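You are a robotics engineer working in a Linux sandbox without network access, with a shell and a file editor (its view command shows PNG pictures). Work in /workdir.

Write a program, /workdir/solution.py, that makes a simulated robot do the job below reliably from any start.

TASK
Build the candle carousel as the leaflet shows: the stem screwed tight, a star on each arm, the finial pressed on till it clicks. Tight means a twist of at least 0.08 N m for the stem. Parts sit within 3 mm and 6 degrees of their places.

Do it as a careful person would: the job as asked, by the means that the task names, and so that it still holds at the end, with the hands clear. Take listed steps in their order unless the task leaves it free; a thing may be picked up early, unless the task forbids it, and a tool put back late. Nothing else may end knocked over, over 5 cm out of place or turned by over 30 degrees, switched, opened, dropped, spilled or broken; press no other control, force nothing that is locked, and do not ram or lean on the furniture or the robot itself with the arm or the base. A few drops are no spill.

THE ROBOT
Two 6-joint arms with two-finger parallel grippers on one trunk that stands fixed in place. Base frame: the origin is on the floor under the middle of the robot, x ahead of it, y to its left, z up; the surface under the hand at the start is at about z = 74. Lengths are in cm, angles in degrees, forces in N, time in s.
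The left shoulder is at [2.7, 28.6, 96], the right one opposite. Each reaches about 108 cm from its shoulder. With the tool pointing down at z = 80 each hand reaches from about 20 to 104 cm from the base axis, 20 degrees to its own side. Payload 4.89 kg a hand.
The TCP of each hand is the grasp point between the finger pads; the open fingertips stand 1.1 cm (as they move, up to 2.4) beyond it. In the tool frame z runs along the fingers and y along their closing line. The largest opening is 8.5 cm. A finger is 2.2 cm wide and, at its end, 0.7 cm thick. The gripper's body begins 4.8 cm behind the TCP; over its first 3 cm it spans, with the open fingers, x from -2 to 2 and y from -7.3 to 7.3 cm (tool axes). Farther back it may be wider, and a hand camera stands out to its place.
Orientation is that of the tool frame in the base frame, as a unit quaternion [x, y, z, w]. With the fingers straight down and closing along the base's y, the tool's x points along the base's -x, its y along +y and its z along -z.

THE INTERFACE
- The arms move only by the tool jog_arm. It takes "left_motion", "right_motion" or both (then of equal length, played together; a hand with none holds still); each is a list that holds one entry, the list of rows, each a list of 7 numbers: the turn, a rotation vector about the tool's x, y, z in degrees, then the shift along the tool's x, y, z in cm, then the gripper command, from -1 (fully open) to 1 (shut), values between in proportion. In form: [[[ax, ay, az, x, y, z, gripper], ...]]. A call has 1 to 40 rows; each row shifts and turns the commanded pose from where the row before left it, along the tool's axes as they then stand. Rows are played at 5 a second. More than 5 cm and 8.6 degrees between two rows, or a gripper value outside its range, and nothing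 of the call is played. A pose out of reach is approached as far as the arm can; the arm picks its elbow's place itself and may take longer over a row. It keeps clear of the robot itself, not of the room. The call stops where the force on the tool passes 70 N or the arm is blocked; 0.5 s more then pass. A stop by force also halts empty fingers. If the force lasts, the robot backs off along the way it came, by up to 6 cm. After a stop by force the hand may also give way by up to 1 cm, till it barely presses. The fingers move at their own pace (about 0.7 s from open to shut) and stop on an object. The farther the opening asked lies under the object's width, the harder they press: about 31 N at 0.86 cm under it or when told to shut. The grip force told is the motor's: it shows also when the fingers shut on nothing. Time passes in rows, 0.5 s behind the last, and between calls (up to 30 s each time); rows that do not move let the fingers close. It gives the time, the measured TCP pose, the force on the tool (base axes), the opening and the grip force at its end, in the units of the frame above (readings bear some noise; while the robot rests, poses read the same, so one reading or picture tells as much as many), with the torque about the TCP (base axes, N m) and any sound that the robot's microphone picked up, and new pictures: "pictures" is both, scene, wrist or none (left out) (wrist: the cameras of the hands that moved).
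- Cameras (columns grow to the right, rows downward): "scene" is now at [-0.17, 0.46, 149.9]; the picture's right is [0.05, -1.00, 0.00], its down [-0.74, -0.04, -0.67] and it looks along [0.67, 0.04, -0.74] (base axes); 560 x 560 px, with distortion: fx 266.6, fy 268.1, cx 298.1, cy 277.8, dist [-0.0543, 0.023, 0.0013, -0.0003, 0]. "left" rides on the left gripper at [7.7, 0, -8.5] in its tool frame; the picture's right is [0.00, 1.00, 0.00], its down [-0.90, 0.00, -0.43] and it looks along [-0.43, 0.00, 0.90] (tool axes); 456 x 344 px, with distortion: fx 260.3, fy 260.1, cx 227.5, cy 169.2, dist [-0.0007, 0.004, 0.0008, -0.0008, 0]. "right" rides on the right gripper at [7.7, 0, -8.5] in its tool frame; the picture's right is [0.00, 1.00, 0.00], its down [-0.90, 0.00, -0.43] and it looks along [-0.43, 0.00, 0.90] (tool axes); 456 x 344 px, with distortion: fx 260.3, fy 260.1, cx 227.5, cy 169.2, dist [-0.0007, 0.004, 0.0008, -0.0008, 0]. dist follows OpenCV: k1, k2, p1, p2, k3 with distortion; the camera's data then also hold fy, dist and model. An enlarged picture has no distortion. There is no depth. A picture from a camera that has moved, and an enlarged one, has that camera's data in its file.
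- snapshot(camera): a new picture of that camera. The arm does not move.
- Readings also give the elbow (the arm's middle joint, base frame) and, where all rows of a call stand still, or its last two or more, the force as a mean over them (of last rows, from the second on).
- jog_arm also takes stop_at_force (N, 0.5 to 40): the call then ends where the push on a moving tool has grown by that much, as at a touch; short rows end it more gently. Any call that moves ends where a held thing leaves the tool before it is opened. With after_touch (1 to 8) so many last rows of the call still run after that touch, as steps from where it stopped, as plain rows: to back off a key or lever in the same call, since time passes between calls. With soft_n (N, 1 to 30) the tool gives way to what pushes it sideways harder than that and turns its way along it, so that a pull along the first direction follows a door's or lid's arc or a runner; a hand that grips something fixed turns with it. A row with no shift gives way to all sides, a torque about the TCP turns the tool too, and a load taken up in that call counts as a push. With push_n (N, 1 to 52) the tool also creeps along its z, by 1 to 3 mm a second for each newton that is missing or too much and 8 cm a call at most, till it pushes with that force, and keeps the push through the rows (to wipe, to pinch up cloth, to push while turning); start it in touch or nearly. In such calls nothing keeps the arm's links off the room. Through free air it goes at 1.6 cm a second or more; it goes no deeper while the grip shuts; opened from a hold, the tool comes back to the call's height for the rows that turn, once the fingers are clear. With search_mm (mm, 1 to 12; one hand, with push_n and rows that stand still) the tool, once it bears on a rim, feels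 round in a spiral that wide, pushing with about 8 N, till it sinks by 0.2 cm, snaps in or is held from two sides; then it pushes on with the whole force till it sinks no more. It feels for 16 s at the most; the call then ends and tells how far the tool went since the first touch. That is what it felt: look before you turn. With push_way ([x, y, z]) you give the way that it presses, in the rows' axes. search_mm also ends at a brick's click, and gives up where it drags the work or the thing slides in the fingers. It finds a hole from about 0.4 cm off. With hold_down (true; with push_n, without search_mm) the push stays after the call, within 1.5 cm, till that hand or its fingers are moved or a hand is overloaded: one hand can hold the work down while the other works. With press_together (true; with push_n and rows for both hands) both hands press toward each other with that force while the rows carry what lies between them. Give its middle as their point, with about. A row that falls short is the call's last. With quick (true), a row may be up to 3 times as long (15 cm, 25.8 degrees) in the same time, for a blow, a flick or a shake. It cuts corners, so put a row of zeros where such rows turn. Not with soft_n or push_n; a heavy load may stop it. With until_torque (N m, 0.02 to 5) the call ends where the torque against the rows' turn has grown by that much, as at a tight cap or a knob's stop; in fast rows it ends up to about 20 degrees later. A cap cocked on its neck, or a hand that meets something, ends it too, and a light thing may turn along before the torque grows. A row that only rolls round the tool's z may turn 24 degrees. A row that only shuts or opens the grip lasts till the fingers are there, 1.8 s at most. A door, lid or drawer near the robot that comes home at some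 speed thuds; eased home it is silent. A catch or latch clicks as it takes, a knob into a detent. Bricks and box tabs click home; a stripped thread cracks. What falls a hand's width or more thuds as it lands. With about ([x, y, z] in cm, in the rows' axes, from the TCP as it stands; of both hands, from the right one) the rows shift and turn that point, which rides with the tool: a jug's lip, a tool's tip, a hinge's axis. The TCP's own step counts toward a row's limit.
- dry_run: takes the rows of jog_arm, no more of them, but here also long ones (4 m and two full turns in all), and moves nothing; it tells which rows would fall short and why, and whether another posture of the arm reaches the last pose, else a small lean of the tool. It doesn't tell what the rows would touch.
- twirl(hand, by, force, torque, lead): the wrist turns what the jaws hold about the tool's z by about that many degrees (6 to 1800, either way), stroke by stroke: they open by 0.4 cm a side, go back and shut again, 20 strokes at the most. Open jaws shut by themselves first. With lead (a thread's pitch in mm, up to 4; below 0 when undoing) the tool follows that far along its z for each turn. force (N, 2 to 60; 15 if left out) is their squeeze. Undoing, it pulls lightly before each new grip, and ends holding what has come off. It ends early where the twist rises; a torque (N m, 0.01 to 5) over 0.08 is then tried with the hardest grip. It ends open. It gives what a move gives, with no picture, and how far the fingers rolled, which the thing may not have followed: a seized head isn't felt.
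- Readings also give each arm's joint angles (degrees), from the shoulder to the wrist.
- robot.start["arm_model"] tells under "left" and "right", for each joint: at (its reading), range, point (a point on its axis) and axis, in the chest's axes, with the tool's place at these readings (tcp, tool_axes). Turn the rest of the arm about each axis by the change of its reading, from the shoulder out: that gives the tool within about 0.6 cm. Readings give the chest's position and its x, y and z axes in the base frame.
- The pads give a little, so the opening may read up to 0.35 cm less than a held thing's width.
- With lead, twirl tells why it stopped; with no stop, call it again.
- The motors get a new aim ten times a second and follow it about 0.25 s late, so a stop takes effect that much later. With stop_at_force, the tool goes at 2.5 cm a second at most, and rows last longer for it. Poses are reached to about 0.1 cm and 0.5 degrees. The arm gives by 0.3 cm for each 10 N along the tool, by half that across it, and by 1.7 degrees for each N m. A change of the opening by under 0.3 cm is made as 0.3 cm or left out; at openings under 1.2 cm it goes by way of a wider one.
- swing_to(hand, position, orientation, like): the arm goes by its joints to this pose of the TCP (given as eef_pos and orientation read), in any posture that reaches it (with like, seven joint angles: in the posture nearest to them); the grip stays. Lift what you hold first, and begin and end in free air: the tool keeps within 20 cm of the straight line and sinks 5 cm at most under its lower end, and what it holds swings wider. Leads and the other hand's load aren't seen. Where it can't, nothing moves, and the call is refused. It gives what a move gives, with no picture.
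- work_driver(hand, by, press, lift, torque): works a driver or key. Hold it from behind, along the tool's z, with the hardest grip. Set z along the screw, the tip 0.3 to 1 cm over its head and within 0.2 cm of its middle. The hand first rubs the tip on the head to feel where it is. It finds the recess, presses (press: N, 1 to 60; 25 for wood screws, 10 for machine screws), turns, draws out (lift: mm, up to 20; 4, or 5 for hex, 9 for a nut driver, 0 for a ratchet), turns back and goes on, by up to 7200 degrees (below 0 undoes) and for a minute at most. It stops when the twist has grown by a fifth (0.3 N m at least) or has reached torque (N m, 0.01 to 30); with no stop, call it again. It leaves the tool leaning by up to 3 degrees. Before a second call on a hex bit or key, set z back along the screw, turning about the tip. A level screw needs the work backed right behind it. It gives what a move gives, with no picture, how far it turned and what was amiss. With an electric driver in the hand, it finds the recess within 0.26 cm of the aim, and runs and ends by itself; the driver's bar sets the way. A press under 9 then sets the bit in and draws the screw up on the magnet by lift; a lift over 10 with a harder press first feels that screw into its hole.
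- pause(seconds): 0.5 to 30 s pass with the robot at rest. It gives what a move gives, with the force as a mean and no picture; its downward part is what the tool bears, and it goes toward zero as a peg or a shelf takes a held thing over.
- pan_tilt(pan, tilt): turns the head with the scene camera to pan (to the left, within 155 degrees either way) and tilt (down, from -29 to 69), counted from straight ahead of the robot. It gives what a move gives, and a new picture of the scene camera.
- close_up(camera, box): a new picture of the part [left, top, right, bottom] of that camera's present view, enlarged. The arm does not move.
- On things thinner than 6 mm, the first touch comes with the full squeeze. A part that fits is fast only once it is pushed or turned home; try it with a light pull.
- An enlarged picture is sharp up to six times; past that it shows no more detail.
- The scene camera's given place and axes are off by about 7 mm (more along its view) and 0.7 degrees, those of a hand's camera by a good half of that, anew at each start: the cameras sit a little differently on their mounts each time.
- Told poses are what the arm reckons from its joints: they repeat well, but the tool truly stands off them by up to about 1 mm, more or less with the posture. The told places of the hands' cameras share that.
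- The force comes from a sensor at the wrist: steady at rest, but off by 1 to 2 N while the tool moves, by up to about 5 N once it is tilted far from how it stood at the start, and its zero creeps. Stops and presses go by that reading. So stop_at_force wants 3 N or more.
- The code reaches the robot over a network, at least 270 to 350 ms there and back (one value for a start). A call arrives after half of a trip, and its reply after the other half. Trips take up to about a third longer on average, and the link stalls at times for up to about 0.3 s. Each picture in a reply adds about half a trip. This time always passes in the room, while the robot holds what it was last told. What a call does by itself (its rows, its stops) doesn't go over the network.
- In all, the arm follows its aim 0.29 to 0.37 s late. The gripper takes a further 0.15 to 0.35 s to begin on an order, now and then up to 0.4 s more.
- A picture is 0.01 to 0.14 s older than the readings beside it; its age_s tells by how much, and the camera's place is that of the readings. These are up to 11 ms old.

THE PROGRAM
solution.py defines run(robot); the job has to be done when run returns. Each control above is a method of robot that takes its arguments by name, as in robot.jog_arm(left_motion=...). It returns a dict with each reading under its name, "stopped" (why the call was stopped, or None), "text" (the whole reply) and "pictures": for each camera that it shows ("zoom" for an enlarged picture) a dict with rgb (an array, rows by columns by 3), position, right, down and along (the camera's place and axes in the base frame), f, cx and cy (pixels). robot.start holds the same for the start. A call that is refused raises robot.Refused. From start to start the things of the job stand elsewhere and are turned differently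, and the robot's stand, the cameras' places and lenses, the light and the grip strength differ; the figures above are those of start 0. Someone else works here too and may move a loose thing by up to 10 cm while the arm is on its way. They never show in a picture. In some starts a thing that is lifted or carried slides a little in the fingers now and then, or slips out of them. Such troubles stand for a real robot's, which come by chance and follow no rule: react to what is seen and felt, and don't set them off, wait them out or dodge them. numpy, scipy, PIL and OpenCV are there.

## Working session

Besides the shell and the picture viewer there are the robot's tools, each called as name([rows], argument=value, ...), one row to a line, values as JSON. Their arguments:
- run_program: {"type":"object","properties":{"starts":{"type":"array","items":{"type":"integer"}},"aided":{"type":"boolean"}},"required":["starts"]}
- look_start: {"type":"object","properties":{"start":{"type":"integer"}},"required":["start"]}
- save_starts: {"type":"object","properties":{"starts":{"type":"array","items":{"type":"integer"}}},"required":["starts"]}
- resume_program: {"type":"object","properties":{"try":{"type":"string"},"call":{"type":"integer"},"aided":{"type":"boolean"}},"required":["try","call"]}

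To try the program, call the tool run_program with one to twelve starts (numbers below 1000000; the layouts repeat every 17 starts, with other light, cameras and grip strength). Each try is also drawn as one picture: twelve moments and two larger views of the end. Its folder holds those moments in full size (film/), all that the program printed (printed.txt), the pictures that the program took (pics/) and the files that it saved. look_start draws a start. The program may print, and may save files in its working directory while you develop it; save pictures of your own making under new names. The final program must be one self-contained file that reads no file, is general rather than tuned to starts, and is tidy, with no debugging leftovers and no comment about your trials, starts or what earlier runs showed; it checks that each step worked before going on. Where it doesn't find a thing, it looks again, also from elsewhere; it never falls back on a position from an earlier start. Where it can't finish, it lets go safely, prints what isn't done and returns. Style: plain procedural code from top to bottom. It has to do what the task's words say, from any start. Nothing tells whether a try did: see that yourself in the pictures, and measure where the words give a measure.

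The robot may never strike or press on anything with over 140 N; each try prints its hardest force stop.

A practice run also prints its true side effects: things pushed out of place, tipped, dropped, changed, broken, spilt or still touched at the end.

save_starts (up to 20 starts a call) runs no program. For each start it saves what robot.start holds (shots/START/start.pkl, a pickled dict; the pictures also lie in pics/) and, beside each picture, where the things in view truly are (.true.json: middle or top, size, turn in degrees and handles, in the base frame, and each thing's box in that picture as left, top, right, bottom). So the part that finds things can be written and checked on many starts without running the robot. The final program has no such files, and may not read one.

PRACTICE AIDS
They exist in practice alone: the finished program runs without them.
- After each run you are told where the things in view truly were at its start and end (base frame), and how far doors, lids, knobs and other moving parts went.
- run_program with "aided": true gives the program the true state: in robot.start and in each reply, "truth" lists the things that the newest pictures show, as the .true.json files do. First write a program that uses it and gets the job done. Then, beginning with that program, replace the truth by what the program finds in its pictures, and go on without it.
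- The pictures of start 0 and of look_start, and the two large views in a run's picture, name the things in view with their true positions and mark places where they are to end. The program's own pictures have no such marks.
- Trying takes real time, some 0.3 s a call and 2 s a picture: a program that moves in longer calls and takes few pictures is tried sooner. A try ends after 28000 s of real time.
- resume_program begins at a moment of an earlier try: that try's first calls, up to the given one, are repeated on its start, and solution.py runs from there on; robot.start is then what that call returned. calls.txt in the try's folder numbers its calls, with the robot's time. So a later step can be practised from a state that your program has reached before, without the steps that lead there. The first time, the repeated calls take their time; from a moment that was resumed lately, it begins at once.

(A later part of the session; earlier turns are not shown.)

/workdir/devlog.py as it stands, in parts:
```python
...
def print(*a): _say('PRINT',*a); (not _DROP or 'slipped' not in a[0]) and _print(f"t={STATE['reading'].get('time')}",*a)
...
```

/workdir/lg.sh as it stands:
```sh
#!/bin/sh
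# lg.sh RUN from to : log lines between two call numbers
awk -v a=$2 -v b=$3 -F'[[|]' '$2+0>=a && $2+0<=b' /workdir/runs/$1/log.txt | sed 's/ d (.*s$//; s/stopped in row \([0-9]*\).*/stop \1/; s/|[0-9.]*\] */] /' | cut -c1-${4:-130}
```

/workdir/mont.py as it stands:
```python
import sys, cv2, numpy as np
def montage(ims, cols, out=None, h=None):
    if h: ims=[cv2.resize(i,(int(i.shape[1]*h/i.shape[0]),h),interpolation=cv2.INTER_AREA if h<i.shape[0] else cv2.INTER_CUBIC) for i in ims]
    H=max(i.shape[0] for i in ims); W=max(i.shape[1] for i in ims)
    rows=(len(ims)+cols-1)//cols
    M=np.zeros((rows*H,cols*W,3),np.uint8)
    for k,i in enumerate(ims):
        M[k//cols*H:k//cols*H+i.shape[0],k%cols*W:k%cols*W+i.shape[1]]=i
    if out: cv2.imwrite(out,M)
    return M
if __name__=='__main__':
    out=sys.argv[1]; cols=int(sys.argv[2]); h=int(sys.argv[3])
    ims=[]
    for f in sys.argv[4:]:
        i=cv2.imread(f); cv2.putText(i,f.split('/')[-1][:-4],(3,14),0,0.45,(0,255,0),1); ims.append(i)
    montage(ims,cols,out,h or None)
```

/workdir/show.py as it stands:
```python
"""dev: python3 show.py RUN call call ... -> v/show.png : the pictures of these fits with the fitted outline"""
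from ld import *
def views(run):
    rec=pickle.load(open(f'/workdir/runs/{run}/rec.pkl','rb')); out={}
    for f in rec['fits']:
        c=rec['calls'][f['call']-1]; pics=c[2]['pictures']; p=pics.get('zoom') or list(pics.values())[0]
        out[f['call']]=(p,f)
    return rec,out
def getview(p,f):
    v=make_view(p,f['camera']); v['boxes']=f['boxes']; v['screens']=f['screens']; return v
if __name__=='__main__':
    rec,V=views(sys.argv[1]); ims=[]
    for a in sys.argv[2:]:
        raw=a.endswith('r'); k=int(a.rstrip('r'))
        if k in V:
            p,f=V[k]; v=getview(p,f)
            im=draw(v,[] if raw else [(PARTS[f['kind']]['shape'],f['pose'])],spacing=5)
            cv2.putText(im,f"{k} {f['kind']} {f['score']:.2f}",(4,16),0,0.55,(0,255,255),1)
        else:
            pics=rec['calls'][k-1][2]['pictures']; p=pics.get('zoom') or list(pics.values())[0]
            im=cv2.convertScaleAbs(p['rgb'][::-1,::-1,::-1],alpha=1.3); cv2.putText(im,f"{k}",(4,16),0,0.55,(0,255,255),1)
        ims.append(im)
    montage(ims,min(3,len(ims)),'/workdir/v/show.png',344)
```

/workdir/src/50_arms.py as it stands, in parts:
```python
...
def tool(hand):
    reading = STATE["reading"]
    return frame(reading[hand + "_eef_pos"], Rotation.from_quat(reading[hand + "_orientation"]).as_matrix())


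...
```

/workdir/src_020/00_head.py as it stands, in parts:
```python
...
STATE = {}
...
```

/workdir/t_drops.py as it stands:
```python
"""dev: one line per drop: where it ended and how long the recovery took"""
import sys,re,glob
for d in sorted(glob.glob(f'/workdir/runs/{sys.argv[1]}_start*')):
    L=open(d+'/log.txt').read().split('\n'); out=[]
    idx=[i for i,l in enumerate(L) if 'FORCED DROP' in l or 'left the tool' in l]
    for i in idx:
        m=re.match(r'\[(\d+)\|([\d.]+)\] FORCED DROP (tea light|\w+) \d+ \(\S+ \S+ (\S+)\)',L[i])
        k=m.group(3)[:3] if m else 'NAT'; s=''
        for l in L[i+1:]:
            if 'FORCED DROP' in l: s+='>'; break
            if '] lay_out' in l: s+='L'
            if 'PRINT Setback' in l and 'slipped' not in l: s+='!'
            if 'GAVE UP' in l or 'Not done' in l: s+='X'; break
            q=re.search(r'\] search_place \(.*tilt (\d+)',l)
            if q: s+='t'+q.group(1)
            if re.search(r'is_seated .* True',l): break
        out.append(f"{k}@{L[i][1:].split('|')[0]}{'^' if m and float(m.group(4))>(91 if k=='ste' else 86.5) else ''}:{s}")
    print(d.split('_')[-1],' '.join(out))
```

run_program(starts=[1,6,9,11,13,14,15,16], aided=true)

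```text
start 1: the program ran to its end; ended at 645 s after 297 calls; force stops 0; side effects: none; picture: runs/021_start1/film.png
truly, at the start (base frame, cm): carousel base middle [87.9, -5.4, 75.3], turned -94.0 degrees; red tea light middle [72.3, -13.8, 74.7], turned 173.0 degrees; red tea light middle [85.0, -19.2, 74.7], turned -149.0 degrees; red tea light middle [83.7, -28.8, 74.7], turned 174.0 degrees; three-armed crown middle [89.6, 23.4, 76.1], turned -111.0 degrees; star charm middle [94.5, -18.7, 78.9], turned 180.0 degrees; star charm middle [94.4, -25.7, 78.9], turned 180.0 degrees; star charm middle [94.4, -32.7, 78.9], turned 180.0 degrees; fan wheel middle [95.3, 34.1, 76.4], turned -111.0 degrees; stem middle [87.5, 13.5, 82.7], turned 159.0 degrees; finial middle [94.0, -41.5, 75.3], turned -171.0 degrees
truly, at the end (base frame, cm): carousel base middle [71.2, -2.0, 75.3], turned -97.0 degrees; red tea light middle [69.4, 2.1, 75.6], turned -135.0 degrees; red tea light middle [75.5, -2.6, 75.6], turned 31.0 degrees; red tea light middle [68.5, -5.5, 75.6], turned -97.0 degrees; three-armed crown middle [89.6, 23.4, 76.1], turned -111.0 degrees; star charm middle [94.5, -18.7, 78.9], turned 180.0 degrees; star charm middle [94.4, -25.7, 78.9], turned 180.0 degrees; star charm middle [94.4, -32.7, 78.9], turned 180.0 degrees; fan wheel middle [95.3, 34.1, 76.4], turned -111.0 degrees; stem middle [69.9, -0.5, 76.2], turned -77.0 degrees; finial middle [94.0, -41.5, 75.3], turned -171.0 degrees; peg board middle [91.4, 23.8, 75.4], turned -111.0 degrees; star stand middle [94.6, -25.7, 77.6], turned -90.0 degrees
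t=100.7 Setback: the tea light was not where the fingers came down.
t=130.3 Setback: the tea light was not where the fingers came down.
t=160.7 Setback: the tea light was not where the fingers came down.
t=190.4 Setback: the tea light was not where the fingers came down.
t=475.4 Setback: the stem was not where the fingers came down.
t=552.7 Setback: no grip on the stem is in reach.
t=640.6 Not done: the stem, the crown, the stars, the fan, the finial
real 845s

start 6: the program ran to its end; ended at 503 s after 210 calls; force stops 0; side effects: none; picture: runs/021_start6/film.png
truly, at the start (base frame, cm): carousel base middle [87.1, -4.4, 75.3], turned -65.0 degrees; red tea light middle [81.9, -18.1, 74.7], turned -161.0 degrees; red tea light middle [77.0, -24.5, 74.7], turned -174.0 degrees; red tea light middle [84.0, -24.6, 74.7], turned -158.0 degrees; three-armed crown middle [82.8, 19.8, 76.1], turned -96.0 degrees; star charm middle [93.8, -28.7, 78.9], turned -175.0 degrees; star charm middle [94.5, -35.6, 78.9], turned -175.0 degrees; star charm middle [95.1, -42.6, 78.9], turned -175.0 degrees; fan wheel middle [85.7, 31.5, 76.4], turned -96.0 degrees; stem middle [83.3, 9.6, 82.7], turned 174.0 degrees; finial middle [77.0, -29.3, 75.3], turned 168.0 degrees; peg board middle [84.5, 20.6, 75.4], turned -96.0 degrees; star stand middle [94.6, -35.6, 77.6], turned -85.0 degrees
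truly, at the end (base frame, cm): carousel base middle [71.3, -2.6, 75.3], turned -66.0 degrees; red tea light middle [70.8, -7.1, 75.6], turned -109.0 degrees; red tea light middle [67.6, 0.0, 75.6], turned 118.0 degrees; red tea light middle [75.6, -1.1, 76.1], turned -169.0 degrees; three-armed crown middle [82.8, 19.8, 76.1], turned -96.0 degrees; star charm middle [93.8, -28.7, 78.9], turned -175.0 degrees; star charm middle [94.5, -35.6, 78.9], turned -175.0 degrees; star charm middle [95.1, -42.6, 78.9], turned -175.0 degrees; fan wheel middle [85.7, 31.5, 76.4], turned -96.0 degrees; stem middle [70.6, 2.4, 75.9], turned 165.0 degrees; finial middle [77.0, -29.3, 75.3], turned 168.0 degrees; peg board middle [84.5, 20.6, 75.4], turned -96.0 degrees; star stand middle [94.6, -35.6, 77.6], turned -85.0 degrees
t=287.4 Setback: the stem does not sit in its place.
t=494.1 Setback: the stem was not where the fingers came down.
t=494.1 Not done: the stem, the crown, the stars, the fan, the finial
real 671s

start 9: the program ran to its end; ended at 822 s after 388 calls; force stops 0; side effects: none; picture: runs/021_start9/film.png
truly, at the start (base frame, cm): carousel base middle [89.3, -8.0, 75.3], turned -90.0 degrees; red tea light middle [74.0, -16.4, 74.7], turned -153.0 degrees; red tea light middle [83.7, -27.4, 74.7], turned 150.0 degrees; red tea light middle [75.0, -27.4, 74.7], turned -150.0 degrees; three-armed crown middle [89.7, 19.5, 76.1], turned -66.0 degrees; star charm middle [94.9, -21.5, 78.9], turned 178.0 degrees; star charm middle [94.7, -28.5, 78.9], turned 178.0 degrees; star charm middle [94.5, -35.5, 78.9], turned 178.0 degrees; fan wheel middle [86.3, 31.1, 76.4], turned -66.0 degrees; stem middle [95.3, 11.0, 82.7],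 turned -156.0 degrees; finial middle [80.8, -44.6, 75.3], turned -179.0 degrees; peg board middle [90.8, 21.0, 75.4], turned -66.0 degrees
truly, at the end (base frame, cm): carousel base middle [71.2, -2.1, 75.3], turned -90.0 degrees; red tea light middle [75.7, -2.2, 75.6], turned -156.0 degrees; red tea light middle [69.0, 1.7, 75.6], turned 136.0 degrees; red tea light middle [69.0, -6.0, 75.6], turned -135.0 degrees; three-armed crown middle [69.6, -2.1, 86.5], turned -91.0 degrees; star charm middle [74.4, -7.8, 84.7], turned -61.0 degrees; star charm middle [64.6, -1.9, 84.7], turned 178.0 degrees; star charm middle [74.6, 3.5, 84.7], turned 59.0 degrees; fan wheel middle [71.2, -2.2, 88.6], turned -76.0 degrees; stem middle [71.2, -2.1, 83.2], turned -165.0 degrees; finial middle [71.2, -2.1, 91.2], turned -151.0 degrees; peg board middle [90.8, 21.0, 75.4], turned -66.0 degrees; star stand middle [94.9, -28.5, 77.6], turned -92.0 degrees
t=816.8 The carousel is built.
real 1166s

start 11: the program ran to its end; ended at 928 s after 392 calls; force stops 0; side effects: none; picture: runs/021_start11/film.png
truly, at the start (base frame, cm): carousel base middle [85.5, -5.9, 75.3], turned -57.0 degrees; red tea light middle [79.8, -21.2, 74.7], turned 169.0 degrees; red tea light middle [77.2, -28.8, 74.7], turned 170.0 degrees; red tea light middle [85.3, -39.5, 74.7], turned -172.0 degrees; three-armed crown middle [88.5, 19.3, 76.1], turned -101.0 degrees; star charm middle [93.4, -24.4, 78.9], turned -178.0 degrees; star charm middle [93.6, -31.4, 78.9], turned -178.0 degrees; star charm middle [93.9, -38.4, 78.9], turned -178.0 degrees; fan wheel middle [92.4, 30.8, 76.4], turned -101.0 degrees; stem middle [88.1, 9.2, 82.7], turned 169.0 degrees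; finial middle [79.4, -40.6, 75.3], turned 169.0 degrees; peg board middle [90.3, 20.0, 75.4], turned -101.0 degrees
truly, at the end (base frame, cm): carousel base middle [71.4, -2.1, 75.3], turned -59.0 degrees; red tea light middle [71.5, -6.5, 75.6], turned -52.0 degrees; red tea light middle [75.1, 0.3, 75.6], turned 67.0 degrees; red tea light middle [67.5, 0.0, 75.6], turned -140.0 degrees; three-armed crown middle [71.4, -0.4, 86.5], turned 179.0 degrees; star charm middle [77.0, -5.4, 84.7], turned -30.0 degrees; star charm middle [65.6, -5.3, 84.7], turned -151.0 degrees; star charm middle [71.4, 4.6, 84.7], turned 90.0 degrees; fan wheel middle [71.3, -2.1, 88.6], turned -136.0 degrees; stem middle [71.4, -2.1, 83.2], turned 162.0 degrees; finial middle [71.4, -2.1, 91.2], turned -157.0 degrees; peg board middle [90.2, 20.0, 75.4], turned -101.0 degrees; star stand middle [93.8, -31.4, 77.6], turned -88.0 degrees
t=922.6 The carousel is built.
real 1278s

start 13: the program ran to its end; ended at 1057 s after 456 calls; force stops 0; side effects: none; picture: runs/021_start13/film.png
truly, at the start (base frame, cm): carousel base middle [86.5, -4.1, 75.3], turned -69.0 degrees; red tea light middle [71.8, -10.0, 74.7], turned -161.0 degrees; red tea light middle [78.2, -27.3, 74.7], turned 143.0 degrees; red tea light middle [82.1, -35.6, 74.7], turned 158.0 degrees; three-armed crown middle [89.2, 24.1, 76.1], turned -101.0 degrees; star charm middle [94.1, -26.3, 78.9], turned -175.0 degrees; star charm middle [94.8, -33.2, 78.9], turned -175.0 degrees; star charm middle [95.4, -40.2, 78.9], turned -175.0 degrees; fan wheel middle [93.1, 35.5, 76.4], turned -101.0 degrees; stem middle [88.8, 14.0, 82.7], turned 169.0 degrees; finial middle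 [84.9, -45.5, 75.3], turned 152.0 degrees; peg board middle [91.0, 24.7, 75.4], turned -101.0 degrees; star stand middle [94.9, -33.2, 77.6], turned -85.0 degrees
truly, at the end (base frame, cm): carousel base middle [72.5, 1.2, 75.3], turned -69.0 degrees; red tea light middle [76.6, 2.8, 75.6], turned 175.0 degrees; red tea light middle [71.8, -3.2, 75.6], turned 179.0 degrees; red tea light middle [69.2, 3.9, 75.6], turned -178.0 degrees; three-armed crown middle [71.1, 0.6, 86.5], turned -69.0 degrees; star charm middle [77.7, -3.0, 84.7], turned -40.0 degrees; star charm middle [66.4, -1.1, 84.7], turned -160.0 degrees; star charm middle [73.6, 7.7, 84.7], turned 80.0 degrees; fan wheel middle [72.5, 1.2, 88.6], turned -99.0 degrees; stem middle [72.5, 1.2, 83.2], turned -104.0 degrees; finial middle [72.5, 1.2, 91.2], turned -166.0 degrees; peg board middle [91.0, 24.7, 75.4], turned -101.0 degrees; star stand middle [94.9, -33.2, 77.6], turned -85.0 degrees
t=94.2 Setback: the tea light was not where the fingers came down.
t=1051.0 The carousel is built.
real 1464s

start 14: the program ran to its end; ended at 959 s after 424 calls; force stops 0; side effects: none; picture: runs/021_start14/film.png
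truly, at the start (base frame, cm): carousel base middle [89.6, -7.6, 75.3], turned -100.0 degrees; red tea light middle [76.2, -20.1, 74.7], turned 174.0 degrees; red tea light middle [86.8, -25.5, 74.7], turned 166.0 degrees; red tea light middle [88.4, -32.3, 74.7], turned 164.0 degrees; three-armed crown middle [76.8, 23.3, 76.1], turned -113.0 degrees; star charm middle [97.1, -27.9, 78.9], turned 177.0 degrees; star charm middle [96.7, -34.9, 78.9], turned 177.0 degrees; star charm middle [96.3, -41.9, 78.9], turned 177.0 degrees; fan wheel middle [83.0, 33.7, 76.4], turned -113.0 degrees; stem middle [74.3, 13.5, 82.7], turned 157.0 degrees; finial middle [74.6, -36.9, 75.3], turned -153.0 degrees; peg board middle [78.6, 23.6, 75.4], turned -113.0 degrees; star stand middle [96.9, -34.9, 77.6], turned -93.0 degrees
truly, at the end (base frame, cm): carousel base middle [71.2, -2.0, 75.3], turned -100.0 degrees; red tea light middle [68.3, -5.4, 75.6], turned -167.0 degrees; red tea light middle [75.5, -2.8, 75.6], turned -173.0 degrees; red tea light middle [69.6, 2.0, 75.6], turned -130.0 degrees; three-armed crown middle [69.6, -1.8, 86.5], turned -99.0 degrees; star charm middle [73.5, -8.2, 84.7], turned -70.0 degrees; star charm middle [64.7, -0.9, 84.7], turned 169.0 degrees; star charm middle [75.3, 3.1, 84.7], turned 50.0 degrees; fan wheel middle [71.2, -2.1, 88.6], turned -129.0 degrees; stem middle [71.2, -2.0, 83.2], turned 142.0 degrees; finial middle [71.2, -2.0, 91.2], turned -136.0 degrees; peg board middle [78.6, 23.6, 75.4], turned -113.0 degrees; star stand middle [96.9, -34.9, 77.6], turned -93.0 degrees
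t=953.1 The carousel is built.
real 1350s

start 15: the program ran to its end; ended at 991 s after 428 calls; force stops 0; side effects: none; picture: runs/021_start15/film.png
truly, at the start (base frame, cm): carousel base middle [86.7, -7.3, 75.3], turned -73.0 degrees; red tea light middle [76.5, -20.2, 74.7], turned -170.0 degrees; red tea light middle [80.1, -28.0, 74.7], turned 171.0 degrees; red tea light middle [72.5, -33.7, 74.7], turned 157.0 degrees; three-armed crown middle [82.7, 18.8, 76.1], turned -103.0 degrees; star charm middle [92.3, -24.0, 78.9], turned 180.0 degrees; star charm middle [92.3, -31.0, 78.9], turned 180.0 degrees; star charm middle [92.3, -38.0, 78.9], turned 180.0 degrees; fan wheel middle [87.0, 30.2, 76.4], turned -103.0 degrees; stem middle [82.0, 8.7, 82.7], turned 167.0 degrees; finial middle [88.2, -46.0, 75.3], turned -157.0 degrees; peg board middle [84.5, 19.5, 75.4], turned -103.0 degrees; star stand middle [92.5, -31.0, 77.6], turned -90.0 degrees
truly, at the end (base frame, cm): carousel base middle [71.5, -1.9, 75.3], turned -72.0 degrees; red tea light middle [70.5, -6.2, 75.6], turned -122.0 degrees; red tea light middle [75.9, -0.8, 76.1], turned -161.0 degrees; red tea light middle [68.2, 1.0, 75.6], turned 144.0 degrees; three-armed crown middle [69.9, -2.4, 86.5], turned -72.0 degrees; star charm middle [76.3, -6.3, 84.7], turned -42.0 degrees; star charm middle [65.1, -3.8, 84.7], turned -164.0 degrees; star charm middle [72.9, 4.6, 84.7], turned 77.0 degrees; fan wheel middle [71.4, -1.9, 88.6], turned -133.0 degrees; stem middle [71.5, -1.9, 83.2], turned 66.0 degrees; finial middle [71.5, -1.9, 91.2], turned 136.0 degrees; peg board middle [84.5, 19.5, 75.4], turned -103.0 degrees; star stand middle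 [92.5, -31.0, 77.6], turned -90.0 degrees
t=985.7 The carousel is built.
real 1379s

start 16: the program ran to its end; ended at 1048 s after 450 calls; force stops 0; side effects: none; picture: runs/021_start16/film.png
truly, at the start (base frame, cm): carousel base middle [91.0, -9.3, 75.3], turned -92.0 degrees; red tea light middle [75.4, -11.8, 74.7], turned -145.0 degrees; red tea light middle [80.5, -27.6, 74.7], turned 171.0 degrees; red tea light middle [83.9, -21.3, 74.7], turned 163.0 degrees; three-armed crown middle [83.6, 22.4, 76.1], turned -119.0 degrees; star charm middle [98.4, -24.3, 78.9], turned 167.0 degrees; star charm middle [96.7, -31.1, 78.9], turned 167.0 degrees; star charm middle [95.1, -37.9, 78.9], turned 167.0 degrees; fan wheel middle [90.8, 32.1, 76.4], turned -119.0 degrees; stem middle [80.2, 12.9, 82.7], turned 151.0 degrees; finial middle [97.8, -45.8, 75.3], turned -160.0 degrees; peg board middle [85.5, 22.5, 75.4], turned -119.0 degrees; star stand middle [96.9, -31.2, 77.6], turned -103.0 degrees
truly, at the end (base frame, cm): carousel base middle [73.1, 0.8, 75.3], turned -93.0 degrees; red tea light middle [71.1, 4.7, 75.6], turned -88.0 degrees; red tea light middle [77.4, 0.6, 75.6], turned -160.0 degrees; red tea light middle [70.6, -2.8, 75.6], turned -171.0 degrees; three-armed crown middle [71.4, 0.9, 86.5], turned -92.0 degrees; star charm middle [76.1, -4.9, 84.7], turned -63.0 degrees; star charm middle [66.5, 1.1, 84.7], turned 176.0 degrees; star charm middle [76.6, 6.4, 84.7], turned 58.0 degrees; fan wheel middle [73.0, 0.9, 88.6], turned -137.0 degrees; stem middle [73.1, 0.8, 83.2], turned -85.0 degrees; finial middle [73.1, 0.8, 91.2], turned -108.0 degrees; peg board middle [85.5, 22.5, 75.4], turned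 -119.0 degrees; star stand middle [96.9, -31.2, 77.6], turned -103.0 degrees
t=1042.5 The carousel is built.
real 1426s
```

```bash
cd /workdir && sed -i 's/FORCED DROP (tea light|\\w+) \\d+/FORCED DROP (tea light|\\w+) \\w+ \\d+/' t_drops.py && python3 t_drops.py 021; grep -h "FORCED" runs/021_start{1,6,15}/log.txt | cut -c1-110; ./lg.sh 021_start1 14 62 150
```

```text
start1 tea@38:t0!t0!t0!t0!t0 ste@194:t85t88!t88t92L!t92t80X NAT@213:t88!t88t92L!t92t80X NAT@272:t80X NAT@293:X
start11 tea@79: ste@118: cro@168: NAT@232:t78 sta@273: fan@317: fin@355:t0
start13 ste@114:t92t92L cro@189: sta@229: NAT@293:t89 fan@360^:t0 fin@403:t0
start14 tea@54:t0 ste@119:t0 cro@176:t18 sta@223:t91t91 NAT@242:t91 fan@340: fin@383:t0
start15 NAT@21:> tea@52:t0 ste@133:t92 cro@199: sta@262: fan@329: fin@367:t87t89L
start16 tea@38:t0 ste@121:t83 cro@184^:t12 sta@229^:t71 fan@376: fin@412:
start6 ste@97:t92 NAT@149:t96t96t96!X NAT@171:t96t96!X NAT@189:t96!X
start9 tea@37: ste@121:t0 cro@176: sta@216: fan@310^:t0 fin@353:
[38|66.8] FORCED DROP tea light travel 7 (80.38 -19.22 80.24) yaw -172.0 tilt 165.1
[194|390.6] FORCED DROP stem travel 6 (78.95 5.93 88.68) yaw 161.4 tilt 165.0
[97|193.1] FORCED DROP stem travel 3 (77.97 4.95 88.89) yaw 162.8 tilt 164.8
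[52|88.3] FORCED DROP tea light travel 4 (78.62 -20.72 80.23) yaw -175.5 tilt 165.3
[133|249.2] FORCED DROP stem travel 3 (76.91 4.05 88.89) yaw 159.6 tilt 164.5
[199|497.1] FORCED DROP crown move 4 (83.96 18.67 80.86) yaw 152.1 tilt 165.3
[262|646.1] FORCED DROP star move 5 (92.19 -30.94 85.58) yaw 179.5 tilt 164.7
[329|783.9] FORCED DROP fan move 2 (86.62 30.16 81.59) yaw -177.9 tilt 164.6
[367|856.7] FORCED DROP finial travel 6 (83.90 -35.64 79.07) yaw -164.2 tilt 165.3
[14] survey sta(94.2 -32.6) sta(94.4 -25.6) sta(94.6 -18.6) bas(88.0 -5.2) tea(83.6 -28.8) tea(84.8 -19.2) tea(72.4 -14.0) fan(94.8 34.4) ste(87.2 13.
[16] sight base 0.66 (87.89 -5.42 73.91) yaw -4.1 tilt 0.0
[16] choose_grasp base att (14 -20 4 11) lean 20
[19] sight base 0.62 (87.94 -5.40 73.96) yaw -4.2 tilt 0.1
[19] home_in miss (0.050 0.017 0.103)
[20] set_fingers 0.0 -> 0.56 F(-2.0 0.6 2.6)
[22] set_fingers 1.6 -> 1.6 F(0.6 -0.2 -0.1)
[24] sight base 0.60 (71.23 -2.00 73.99) yaw -7.0 tilt 0.0
[29] survey sta(94.2 -33.0) sta(94.4 -26.0) sta(94.6 -19.0) bas(71.2 -2.0) tea(83.6 -28.8) tea(72.4 -14.0) tea(84.8 -19.2) fan(95.6 33.6) ste(87.2 13.
[29] choose_grasp tea light att (-0 -15 0 0) lean 15
[31] sight tea light 0.79 (83.68 -28.81 73.99) yaw -0.0 tilt 0.1
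[31] is_seated tea light False d (8.09 -26.28 -0.90) tilt 0.1 dyaw 7.0
[31] choose_grasp tea light att (-0 -15 0 0) lean 15
[31] choose_hand right
[34] sight tea light 0.82 (83.68 -28.78 74.06) yaw -0.0 tilt 0.1
[34] home_in miss (0.033 0.016 0.104)
[35] set_fingers 0.0 -> 3.76 F(0.3 0.0 -1.0)
[38] set_fingers 0.0 -> 0.0 F(-0.3 -0.4 0.1)
[38] FORCED DROP tea light travel 7 (80.38 -19.22 80.24) yaw -172.0 tilt 165.1
[39] set_fingers 4.8 -> 4.77 F(-0.1 -0.5 0.6)
[40] PRINT Setback: the tea light slipped out of the fingers.
[45] changed_places (79.6 -21.6) (85.2 -19.2) (80.8 -26.0) (86.8 -31.2) (85.6 -26.0)
[47] recognise tea light 0.75 (79.56 -21.24 74.00) yaw 7.0 tilt 0.3
[47] recognise tea light 0.63 (79.54 -21.24 74.05) yaw 17.0 tilt 0.2
[49] search_place tea light 0.80 (79.56 -21.25 74.03) yaw 7.0 tilt 0.1
[51] search_place tea light 0.76 (79.54 -21.22 74.03) yaw 7.0 tilt 0.1
[51] search_place tea light 0.80 (79.56 -21.25 74.03) yaw 7.0 tilt 0.1
[51] search_place tea light 0.76 (79.54 -21.22 74.03) yaw 7.0 tilt 0.1
[51] search_place (79.53 -21.23 74.06) yaw 7.0 tilt 0.4 right
[51] is_seated tea light False d (3.94 -18.70 -0.83) tilt 0.4 dyaw 14.0
[51] choose_grasp tea light att (6 -15 0 1) lean 15
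[51] choose_hand right
[53] jog_arm r (79.24 -21.33 77.72) F (0.1 -1.1 1.1) gap 5.36 stop 5
[54] PRINT Setback: the tea light was not where the fingers came down.
[59] changed_places (79.6 -22.0) (85.2 -19.2) (80.8 -26.4) (76.4 -25.2) (80.8 -17.6)
[61] recognise tea light 0.75 (79.51 -21.25 74.01) yaw 17.0 tilt 0.2
[61] recognise tea light 0.64 (79.48 -21.25 74.05) yaw -4.0 tilt 0.1
```

```bash
cd /workdir && ./lg.sh 021_start1 62 140 150 | grep -v "recognise\|search_place tea\|changed\|choose_hand"; python3 - <<'E'
import pickle
rec=pickle.load(open('/workdir/runs/021_start1/rec.pkl','rb'))
for k in (52,53,54):
    c,a,r=rec['calls'][k-1]; print(k,c,{x:(y if 'motion' not in x else len(y[0])) for x,y in a.items()}); print(r['text'][:900] if k==53 else r['right_eef_pos'],r['right_wrist_force'],r['right_finger_gap'])
E
```

```text
[65] search_place (79.57 -21.21 74.03) yaw -4.0 tilt 0.7 right
[65] is_seated tea light False d (3.97 -18.68 -0.86) tilt 0.7 dyaw 3.0
[65] choose_grasp tea light att (3 -13 9 37) lean 15
[67] jog_arm r (79.25 -21.40 77.68) F (0.0 0.1 0.5) gap 5.31 stop 5
[68] PRINT Setback: the tea light was not where the fingers came down.
[79] search_place (79.52 -21.22 74.08) yaw 20.1 tilt 0.5 right
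[79] is_seated tea light False d (3.93 -18.68 -0.81) tilt 0.5 dyaw 27.1
[79] choose_grasp tea light att (8 -12 -8 -33) lean 15
[81] jog_arm r (79.32 -21.09 77.37) F (0.8 0.4 0.2) gap 5.31 stop 5
[82] PRINT Setback: the tea light was not where the fingers came down.
[93] search_place (80.21 -25.18 74.08) yaw 7.0 tilt 0.4 right
[93] is_seated tea light False d (4.62 -22.65 -0.81) tilt 0.4 dyaw 14.1
[93] choose_grasp tea light att (2 -15 1 5) lean 15
[95] jog_arm r (80.01 -25.15 77.71) F (0.7 -0.8 1.2) gap 5.31 stop 5
[96] PRINT Setback: the tea light was not where the fingers came down.
[103] sight tea light 0.08 (81.81 -28.67 73.99) yaw 0.0 tilt 2.3
[109] search_place (79.50 -21.19 74.11) yaw 0.0 tilt 0.9 right
[109] is_seated tea light False d (3.91 -18.66 -0.78) tilt 0.9 dyaw 7.0
[109] choose_grasp tea light att (10 11 -11 -130) lean 15
[112] sight tea light 0.78 (79.52 -21.21 74.05) yaw 0.0 tilt 0.3
[112] home_in miss (-0.038 -0.057 -0.078)
[113] set_fingers 0.0 -> 3.81 F(0.2 -0.8 0.2)
[117] sight base 0.62 (71.22 -1.99 73.97) yaw -7.0 tilt 0.0
[118] measure_load tea light 0.71 (75.51 -2.47 79.07) yaw 143.2 tilt 0.6
[123] home_in miss (0.017 -0.034 -0.059)
[124] jog_arm r (75.29 -2.70 78.02) F (1.3 -0.5 -0.2) gap 3.81 stop 13
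[125] measure_load tea light 0.75 (75.66 -2.58 74.91) yaw 142.9 tilt 0.2
[125] is_seated tea light True d (0.07 -0.05 0.03) tilt 0.2 dyaw -0.0
[126] set_fingers 4.8 -> 4.83 F(0.9 -0.2 -0.5)
[128] sight tea light 0.81 (75.65 -2.59 74.91) yaw -7.0 tilt 0.0
[128] is_seated tea light True d (0.06 -0.06 0.04) tilt 0.0 dyaw -0.0
[128] choose_grasp tea light att (12 -15 1 3) lean 15
[130] sight tea light 0.79 (72.30 -13.83 74.03) yaw -0.0 tilt 0.0
[130] is_seated tea light False d (2.79 -15.90 -0.84) tilt 0.0 dyaw -113.0
[130] choose_grasp tea light att (12 -15 1 3) lean 15
[133] sight tea light 0.82 (72.29 -13.78 74.04) yaw -0.0 tilt 0.1
[133] home_in miss (-0.015 0.068 0.023)
[134] set_fingers 0.0 -> 3.81 F(-0.2 -0.3 0.3)
[137] sight base 0.60 (71.19 -2.00 73.98) yaw -7.1 tilt 0.0
[138] measure_load tea light 0.58 (69.63 2.07 79.03) yaw 52.8 tilt 0.0
52 jog_arm {'right_motion': 8}
[79.21, -21.19, 78.96] [-0.7, 0.4, -1.3] 5.31
53 jog_arm {'right_motion': 5, 'stop_at_force': 5}
time: 99.2
left_eef_pos: [70.03, 29.0, 109.0]
left_orientation: [0.035, 0.996, 0.001, 0.081]
left_wrist_force: [-0.6, 1.1, 0.5]
left_torque: [-0.18, -0.1, -0.04]
left_finger_gap: 8.51
left_grip_force: 0.0
left_joint angles: [-0.5, 15.5, 0.0, 82.8, 107.6, 89.7, -4.5]
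left_elbow: [17.4, 41.4, 137.0]
right_eef_pos: [79.24, -21.33, 77.72]
right_orientation: [-0.06, 0.99, 0.008, 0.126]
right_wrist_force: [0.1, -1.1, 1.1]
right_torque: [0.11, 0.04, 0.03]
right_finger_gap: 5.36
right_grip_force: 0.5
right_joint angles: [5.5, 46.0, 0.0, 87.3, 147.8, 89.7, -1.4]
right_elbow: [36.4, -38.41, 125.49]
right joints allow a turn about the tool's z of: [170.0, -170.0]
chest position: [0.02, -0.01, 95.99]
chest axes: [[1.0, 0.0, 0.0], [0.0, 1.0, 0.0], [0.0, 0.0, 1.0]]
head pan, tilt: [-8.9, 54.1]
stopped in row 5 (right hand): the force on the tool changed by as much as was asked; the commanded pose now  [0.1, -1.1, 1.1] 5.36
54 jog_arm {'right_motion': 3}
[79.2, -21.35, 81.58] [0.1, -0.4, 0.1] 5.31
```

```bash
cd /workdir && ./lg.sh 021_start1 194 300 140 | grep -v "recognise\|search_place stem\|changed\|choose_hand\|is_seated"; echo; ./lg.sh 021_start6 97 300 140 | grep -v "recognise\|search_place stem\|changed\|choose_hand"
```

```text
[194] set_fingers 0.0 -> 0.0 F(0.0 1.7 0.2)
[194] FORCED DROP stem travel 6 (78.95 5.93 88.68) yaw 161.4 tilt 165.0
[195] set_fingers 2.5 -> 2.48 F(-0.1 1.9 0.1)
[196] PRINT Setback: the stem slipped out of the fingers.
[206] search_place (81.85 8.49 74.84) yaw 147.5 tilt 85.8 left
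[206] choose_grasp stem att (-29 -14 28 62) lean -55
[209] sight stem 0.71 (81.80 8.49 74.87) yaw 149.7 tilt 85.3
[210] home_in miss (0.020 -0.028 0.033)
[211] set_fingers 0.0 -> 1.47 F(0.4 2.3 0.4)
[213] jog_arm l (69.07 -0.90 85.54) F (-0.8 1.3 0.5) gap 0.0 stop 37
[214] set_fingers 2.5 -> 2.48 F(-1.2 1.4 0.9)
[215] PRINT Setback: the stem slipped out of the fingers.
[225] search_place (77.68 2.33 75.79) yaw 123.5 tilt 88.3 left
[225] choose_grasp stem att (-37 -31 39 46) lean -40
[227] jog_arm l (67.51 -1.52 78.26) F (0.6 4.9 1.6) gap 3.01 stop 17
[228] PRINT Setback: the stem was not where the fingers came down.
[238] search_place (77.70 2.31 75.78) yaw -96.5 tilt 88.5 left
[238] choose_grasp stem none
[238] choose_grasp stem none
[238] any_grip stem att (-33 -31 35 44) w 1.5 at (-2.07 0.11 6.47)
[238] choose_grasp stem att (-15 -28 19 30) lean -55
[241] sight stem 0.62 (77.66 2.37 75.83) yaw -96.5 tilt 88.5
[244] home_in miss (-0.050 -0.034 0.049)
[245] set_fingers 0.0 -> 1.47 F(2.6 4.9 7.2)
[248] set_fingers 2.5 -> 2.43 F(-0.1 3.9 1.8)
[255] search_place (76.35 24.50 74.94) yaw 5.8 tilt 92.3 left
[255] lay_out (76.35 24.50 74.94) yaw 5.8 tilt 92.3
[255] choose_grasp stem none
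[255] PRINT Setback: no grip on the stem is in reach.
[265] search_place (76.35 24.53 74.93) yaw 6.6 tilt 92.3 left
[265] choose_grasp stem att (-11 -15 9 30) lean -75
[268] sight stem 0.70 (76.34 24.54 74.98) yaw 6.2 tilt 92.2
[269] home_in miss (-0.063 -0.009 -0.005)
[270] set_fingers 0.0 -> 1.47 F(0.0 2.5 0.3)
[272] jog_arm l (68.86 -0.98 82.95) F (-1.2 1.2 0.1) gap 0.0 stop 24
[273] set_fingers 2.5 -> 2.48 F(-1.3 0.6 0.4)
[274] PRINT Setback: the stem slipped out of the fingers.
[284] search_place (78.81 0.04 75.62) yaw 126.7 tilt 80.5 left
[284] choose_grasp stem att (-27 -24 10 22) lean -55
[287] sight stem 0.74 (78.68 0.09 75.68) yaw 126.9 tilt 80.5
[290] home_in miss (0.028 -0.074 -0.068)
[291] set_fingers 0.0 -> 1.47 F(-0.5 2.3 0.2)
[293] jog_arm l (68.63 -0.21 84.34) F (-0.4 1.8 -0.2) gap 0.0 stop 11
[294] set_fingers 2.5 -> 2.48 F(-0.6 2.0 0.0)
[295] PRINT Setback: the stem slipped out of the fingers.
[295] PRINT Not done: the stem, the crown, the stars, the fan, the finial

[97] set_fingers 0.0 -> 0.0 F(1.2 -0.1 0.3)
[97] FORCED DROP stem travel 3 (77.97 4.95 88.89) yaw 162.8 tilt 164.8
[98] set_fingers 2.5 -> 2.48 F(1.0 0.2 0.3)
[99] PRINT Setback: the stem slipped out of the fingers.
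[109] search_place (94.35 -0.15 75.04) yaw 103.4 tilt 92.2 left
[109] is_seated stem False d (22.92 1.72 -0.84) tilt 92.2 dyaw 78.9
[109] choose_grasp stem none
[109] choose_grasp stem att (8 -31 22 33) lean -55
[113] sight stem 0.69 (94.25 -0.28 75.14) yaw 105.5 tilt 92.0
[114] home_in miss (-0.001 -0.031 -0.002)
[115] set_fingers 0.0 -> 1.49 F(-1.3 1.7 -1.0)
[119] sight base 0.58 (71.43 -1.85 73.96) yaw 24.6 tilt 0.1
[122] measure_load stem 0.46 (70.18 -0.12 81.62) yaw 129.4 tilt 11.4
[122] measure_load stem 0.45 (70.18 -0.11 81.47) yaw 129.4 tilt 11.1
[124] home_in miss (0.027 -0.003 -0.013)
[125] jog_arm r (72.81 -3.29 87.42) F (-1.6 1.0 1.9) gap 1.49 stop 16
[126] measure_load stem 0.44 (71.54 -1.93 75.72) yaw 129.4 tilt 0.8
[126] measure_load stem 0.43 (71.52 -1.90 75.92) yaw 129.4 tilt 0.4
[126] is_seated stem True d (0.10 -0.05 0.06) tilt 0.4 dyaw -0.2
[127] set_fingers 2.5 -> 2.48 F(-1.3 0.3 0.1)
[130] sight stem 0.13 (70.84 -2.19 75.87) yaw 24.6 tilt 2.1
[130] PRINT Setback: the stem does not sit in its place.
[137] sight stem 0.17 (70.72 -1.59 75.88) yaw 24.6 tilt 3.3
[143] search_place (72.30 -3.73 76.84) yaw -93.9 tilt 98.0 left
[143] is_seated stem False d (0.88 -1.88 0.98) tilt 98.0 dyaw -118.5
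[143] choose_grasp stem att (-4 4 -43 83) lean 55
[146] sight stem 0.58 (72.39 -3.76 76.77) yaw -93.7 tilt 97.9
[146] home_in miss (0.037 0.030 0.031)
[147] set_fingers 0.0 -> 1.49 F(1.8 -0.8 0.9)
[149] jog_arm l (71.59 3.08 83.24) F (0.9 -0.4 -0.2) gap 0.0 stop 32
[150] set_fingers 2.5 -> 2.48 F(1.1 -0.6 0.1)
[151] PRINT Setback: the stem slipped out of the fingers.
[157] search_place None left
[163] search_place (72.48 -4.48 76.63) yaw -158.2 tilt 96.1 left
[163] is_seated stem False d (1.05 -2.64 0.77) tilt 96.1 dyaw 177.2
[163] choose_grasp stem att (-5 -2 -41 93) lean 55
[166] sight stem 0.59 (72.49 -4.45 76.60) yaw -158.4 tilt 96.1
[167] home_in miss (-0.038 -0.021 0.064)
[168] set_fingers 0.0 -> 1.49 F(1.7 -1.2 0.5)
[171] jog_arm l (68.53 1.06 85.00) F (1.4 -0.1 0.2) gap 0.0 stop 12
[172] set_fingers 2.5 -> 2.48 F(1.1 -0.3 0.3)
[173] PRINT Setback: the stem slipped out of the fingers.
[183] search_place (72.39 -4.35 76.64) yaw -167.1 tilt 96.5 left
[183] is_seated stem False d (0.96 -2.50 0.78) tilt 96.5 dyaw 168.3
[183] choose_grasp stem att (-5 -0 -42 90) lean 55
[186] sight stem 0.60 (72.45 -4.35 76.58) yaw -167.1 tilt 96.5
[186] home_in miss (0.024 0.038 -0.048)
[187] set_fingers 0.0 -> 1.49 F(1.8 -0.7 0.2)
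[189] jog_arm l (70.18 2.90 83.96) F (0.9 -0.3 0.1) gap 0.0 stop 34
[190] set_fingers 2.5 -> 2.48 F(1.0 -0.3 0.5)
[191] PRINT Setback: the stem slipped out of the fingers.
[201] search_place (69.81 -5.05 76.72) yaw -157.4 tilt 96.6 left
[201] is_seated stem False d (-1.61 -3.20 0.85) tilt 96.6 dyaw 178.0
[201] choose_grasp stem none
[201] choose_grasp stem none
[201] any_grip stem att (-37 27 38 -51) w 1.5 at (-1.82 0.37 0.96)
[201] choose_grasp stem att (12 16 -39 66) lean 55
[201] MAKE WAY right
[205] sight stem 0.57 (69.86 -5.01 76.74) yaw -157.3 tilt 96.6
[205] home_in miss (0.053 0.043 -0.053)
[206] set_fingers 0.0 -> 2.08 F(1.6 0.5 0.3)
[207] set_fingers 3.0 -> 2.97 F(-0.7 2.5 -0.9)
[208] PRINT Setback: the stem was not where the fingers came down.
[208] PRINT Not done: the stem, the crown, the stars, the fan, the finial
```

```bash
cd /workdir && python3 show.py 021_start6 113 122 126 130 143 146; python3 - <<'E'
from ld import *
for run,ks in (('021_start6',(124,125,127,128,129,148,149,170,171,188,189)),('021_start1',(212,213,271,272,292,293))):
    rec=pickle.load(open(f'/workdir/runs/{run}/rec.pkl','rb'))
    for k in ks:
        c,a,r=rec['calls'][k-1]; h='left' if 'left_motion' in a else 'right'
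        STATE['reading']=r
        print(run[-1],k,c,h,len(a[h+'_motion'][0]),r['time'],r[h+'_eef_pos'],'z',tool(h)[:3,2],r[h+'_wrist_force'],r[h+'_finger_gap'],[l[:150] for l in r['text'].split('\n') if l.startswith(('stopped','heard'))])
E
```

```text
6 124 jog_arm right 8 273.4 [72.75, -3.28, 88.58] z [-0.48  0.5  -0.72] [-1.3, 0.4, -0.4] 1.49 []
6 125 jog_arm right 17 277.4 [72.81, -3.29, 87.42] z [-0.48  0.5  -0.72] [-1.6, 1.0, 1.9] 1.49 ["stopped in row 16 (right hand): the force on the tool changed by as much as was asked; the commanded pose now lies on the row's line, as far along as "]
6 127 jog_arm right 1 280.1 [72.79, -3.29, 87.43] z [-0.47  0.5  -0.73] [-1.3, 0.3, 0.1] 2.48 []
6 128 jog_arm right 7 282.5 [72.8, -3.33, 97.97] z [-0.47  0.5  -0.73] [-1.2, 0.3, 0.6] 2.48 []
6 129 jog_arm right 19 287.4 [70.65, -2.12, 89.45] z [ 0.16  0.07 -0.98] [-1.2, -0.5, -0.3] 2.48 []
6 148 jog_arm left 6 327.6 [74.0, 6.97, 79.74] z [-0.11 -0.67 -0.73] [1.6, -1.0, -1.0] 1.49 []
6 149 jog_arm left 40 335.6 [71.59, 3.08, 83.24] z [-0.04 -0.36 -0.93] [0.9, -0.4, -0.2] 0.0 ['stopped in row 32 (left hand): the held thing left the tool; the commanded pose is now the measured one']
6 170 jog_arm left 40 395.0 [69.9, 2.72, 84.93] z [ 0.06 -0.27 -0.96] [3.5, 12.6, 14.5] 1.72 []
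6 171 jog_arm left 25 398.1 [68.53, 1.06, 85.0] z [ 0.1  -0.16 -0.98] [1.4, -0.1, 0.2] 0.0 ['stopped in row 12 (left hand): the held thing left the tool; the commanded pose is now the measured one']
6 188 jog_arm left 6 438.5 [73.34, 6.5, 79.97] z [-0.05 -0.66 -0.75] [2.1, -1.0, -1.0] 1.49 []
6 189 jog_arm left 40 446.5 [70.18, 2.9, 83.96] z [-0.   -0.33 -0.94] [0.9, -0.3, 0.1] 0.0 ['stopped in row 34 (left hand): the held thing left the tool; the commanded pose is now the measured one']
1 212 jog_arm left 4 428.6 [73.27, 2.24, 79.46] z [ 0.41  0.3  -0.86] [0.6, 3.7, -0.8] 1.47 []
1 213 jog_arm left 40 437.0 [69.07, -0.9, 85.54] z [ 0.17 -0.05 -0.98] [-0.8, 1.3, 0.5] 0.0 ['stopped in row 37 (left hand): the held thing left the tool; the commanded pose is now the measured one']
1 271 jog_arm left 4 588.3 [66.69, 20.89, 78.48] z [ 0.27  0.1  -0.96] [-0.6, 1.9, -2.0] 1.47 []
1 272 jog_arm left 27 593.9 [68.86, -0.98, 82.95] z [ 0.16 -0.07 -0.98] [-1.2, 1.2, 0.1] 0.0 ['stopped in row 24 (left hand): the held thing left the tool; the commanded pose is now the measured one']
1 292 jog_arm left 4 633.6 [68.34, 0.65, 80.87] z [ 0.42 -0.02 -0.91] [-0.3, 2.6, -0.7] 1.47 []
1 293 jog_arm left 21 636.5 [68.63, -0.21, 84.34] z [ 0.3  -0.04 -0.95] [-0.4, 1.8, -0.2] 0.0 ['stopped in row 11 (left hand): the held thing left the tool; the commanded pose is now the measured one']
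```

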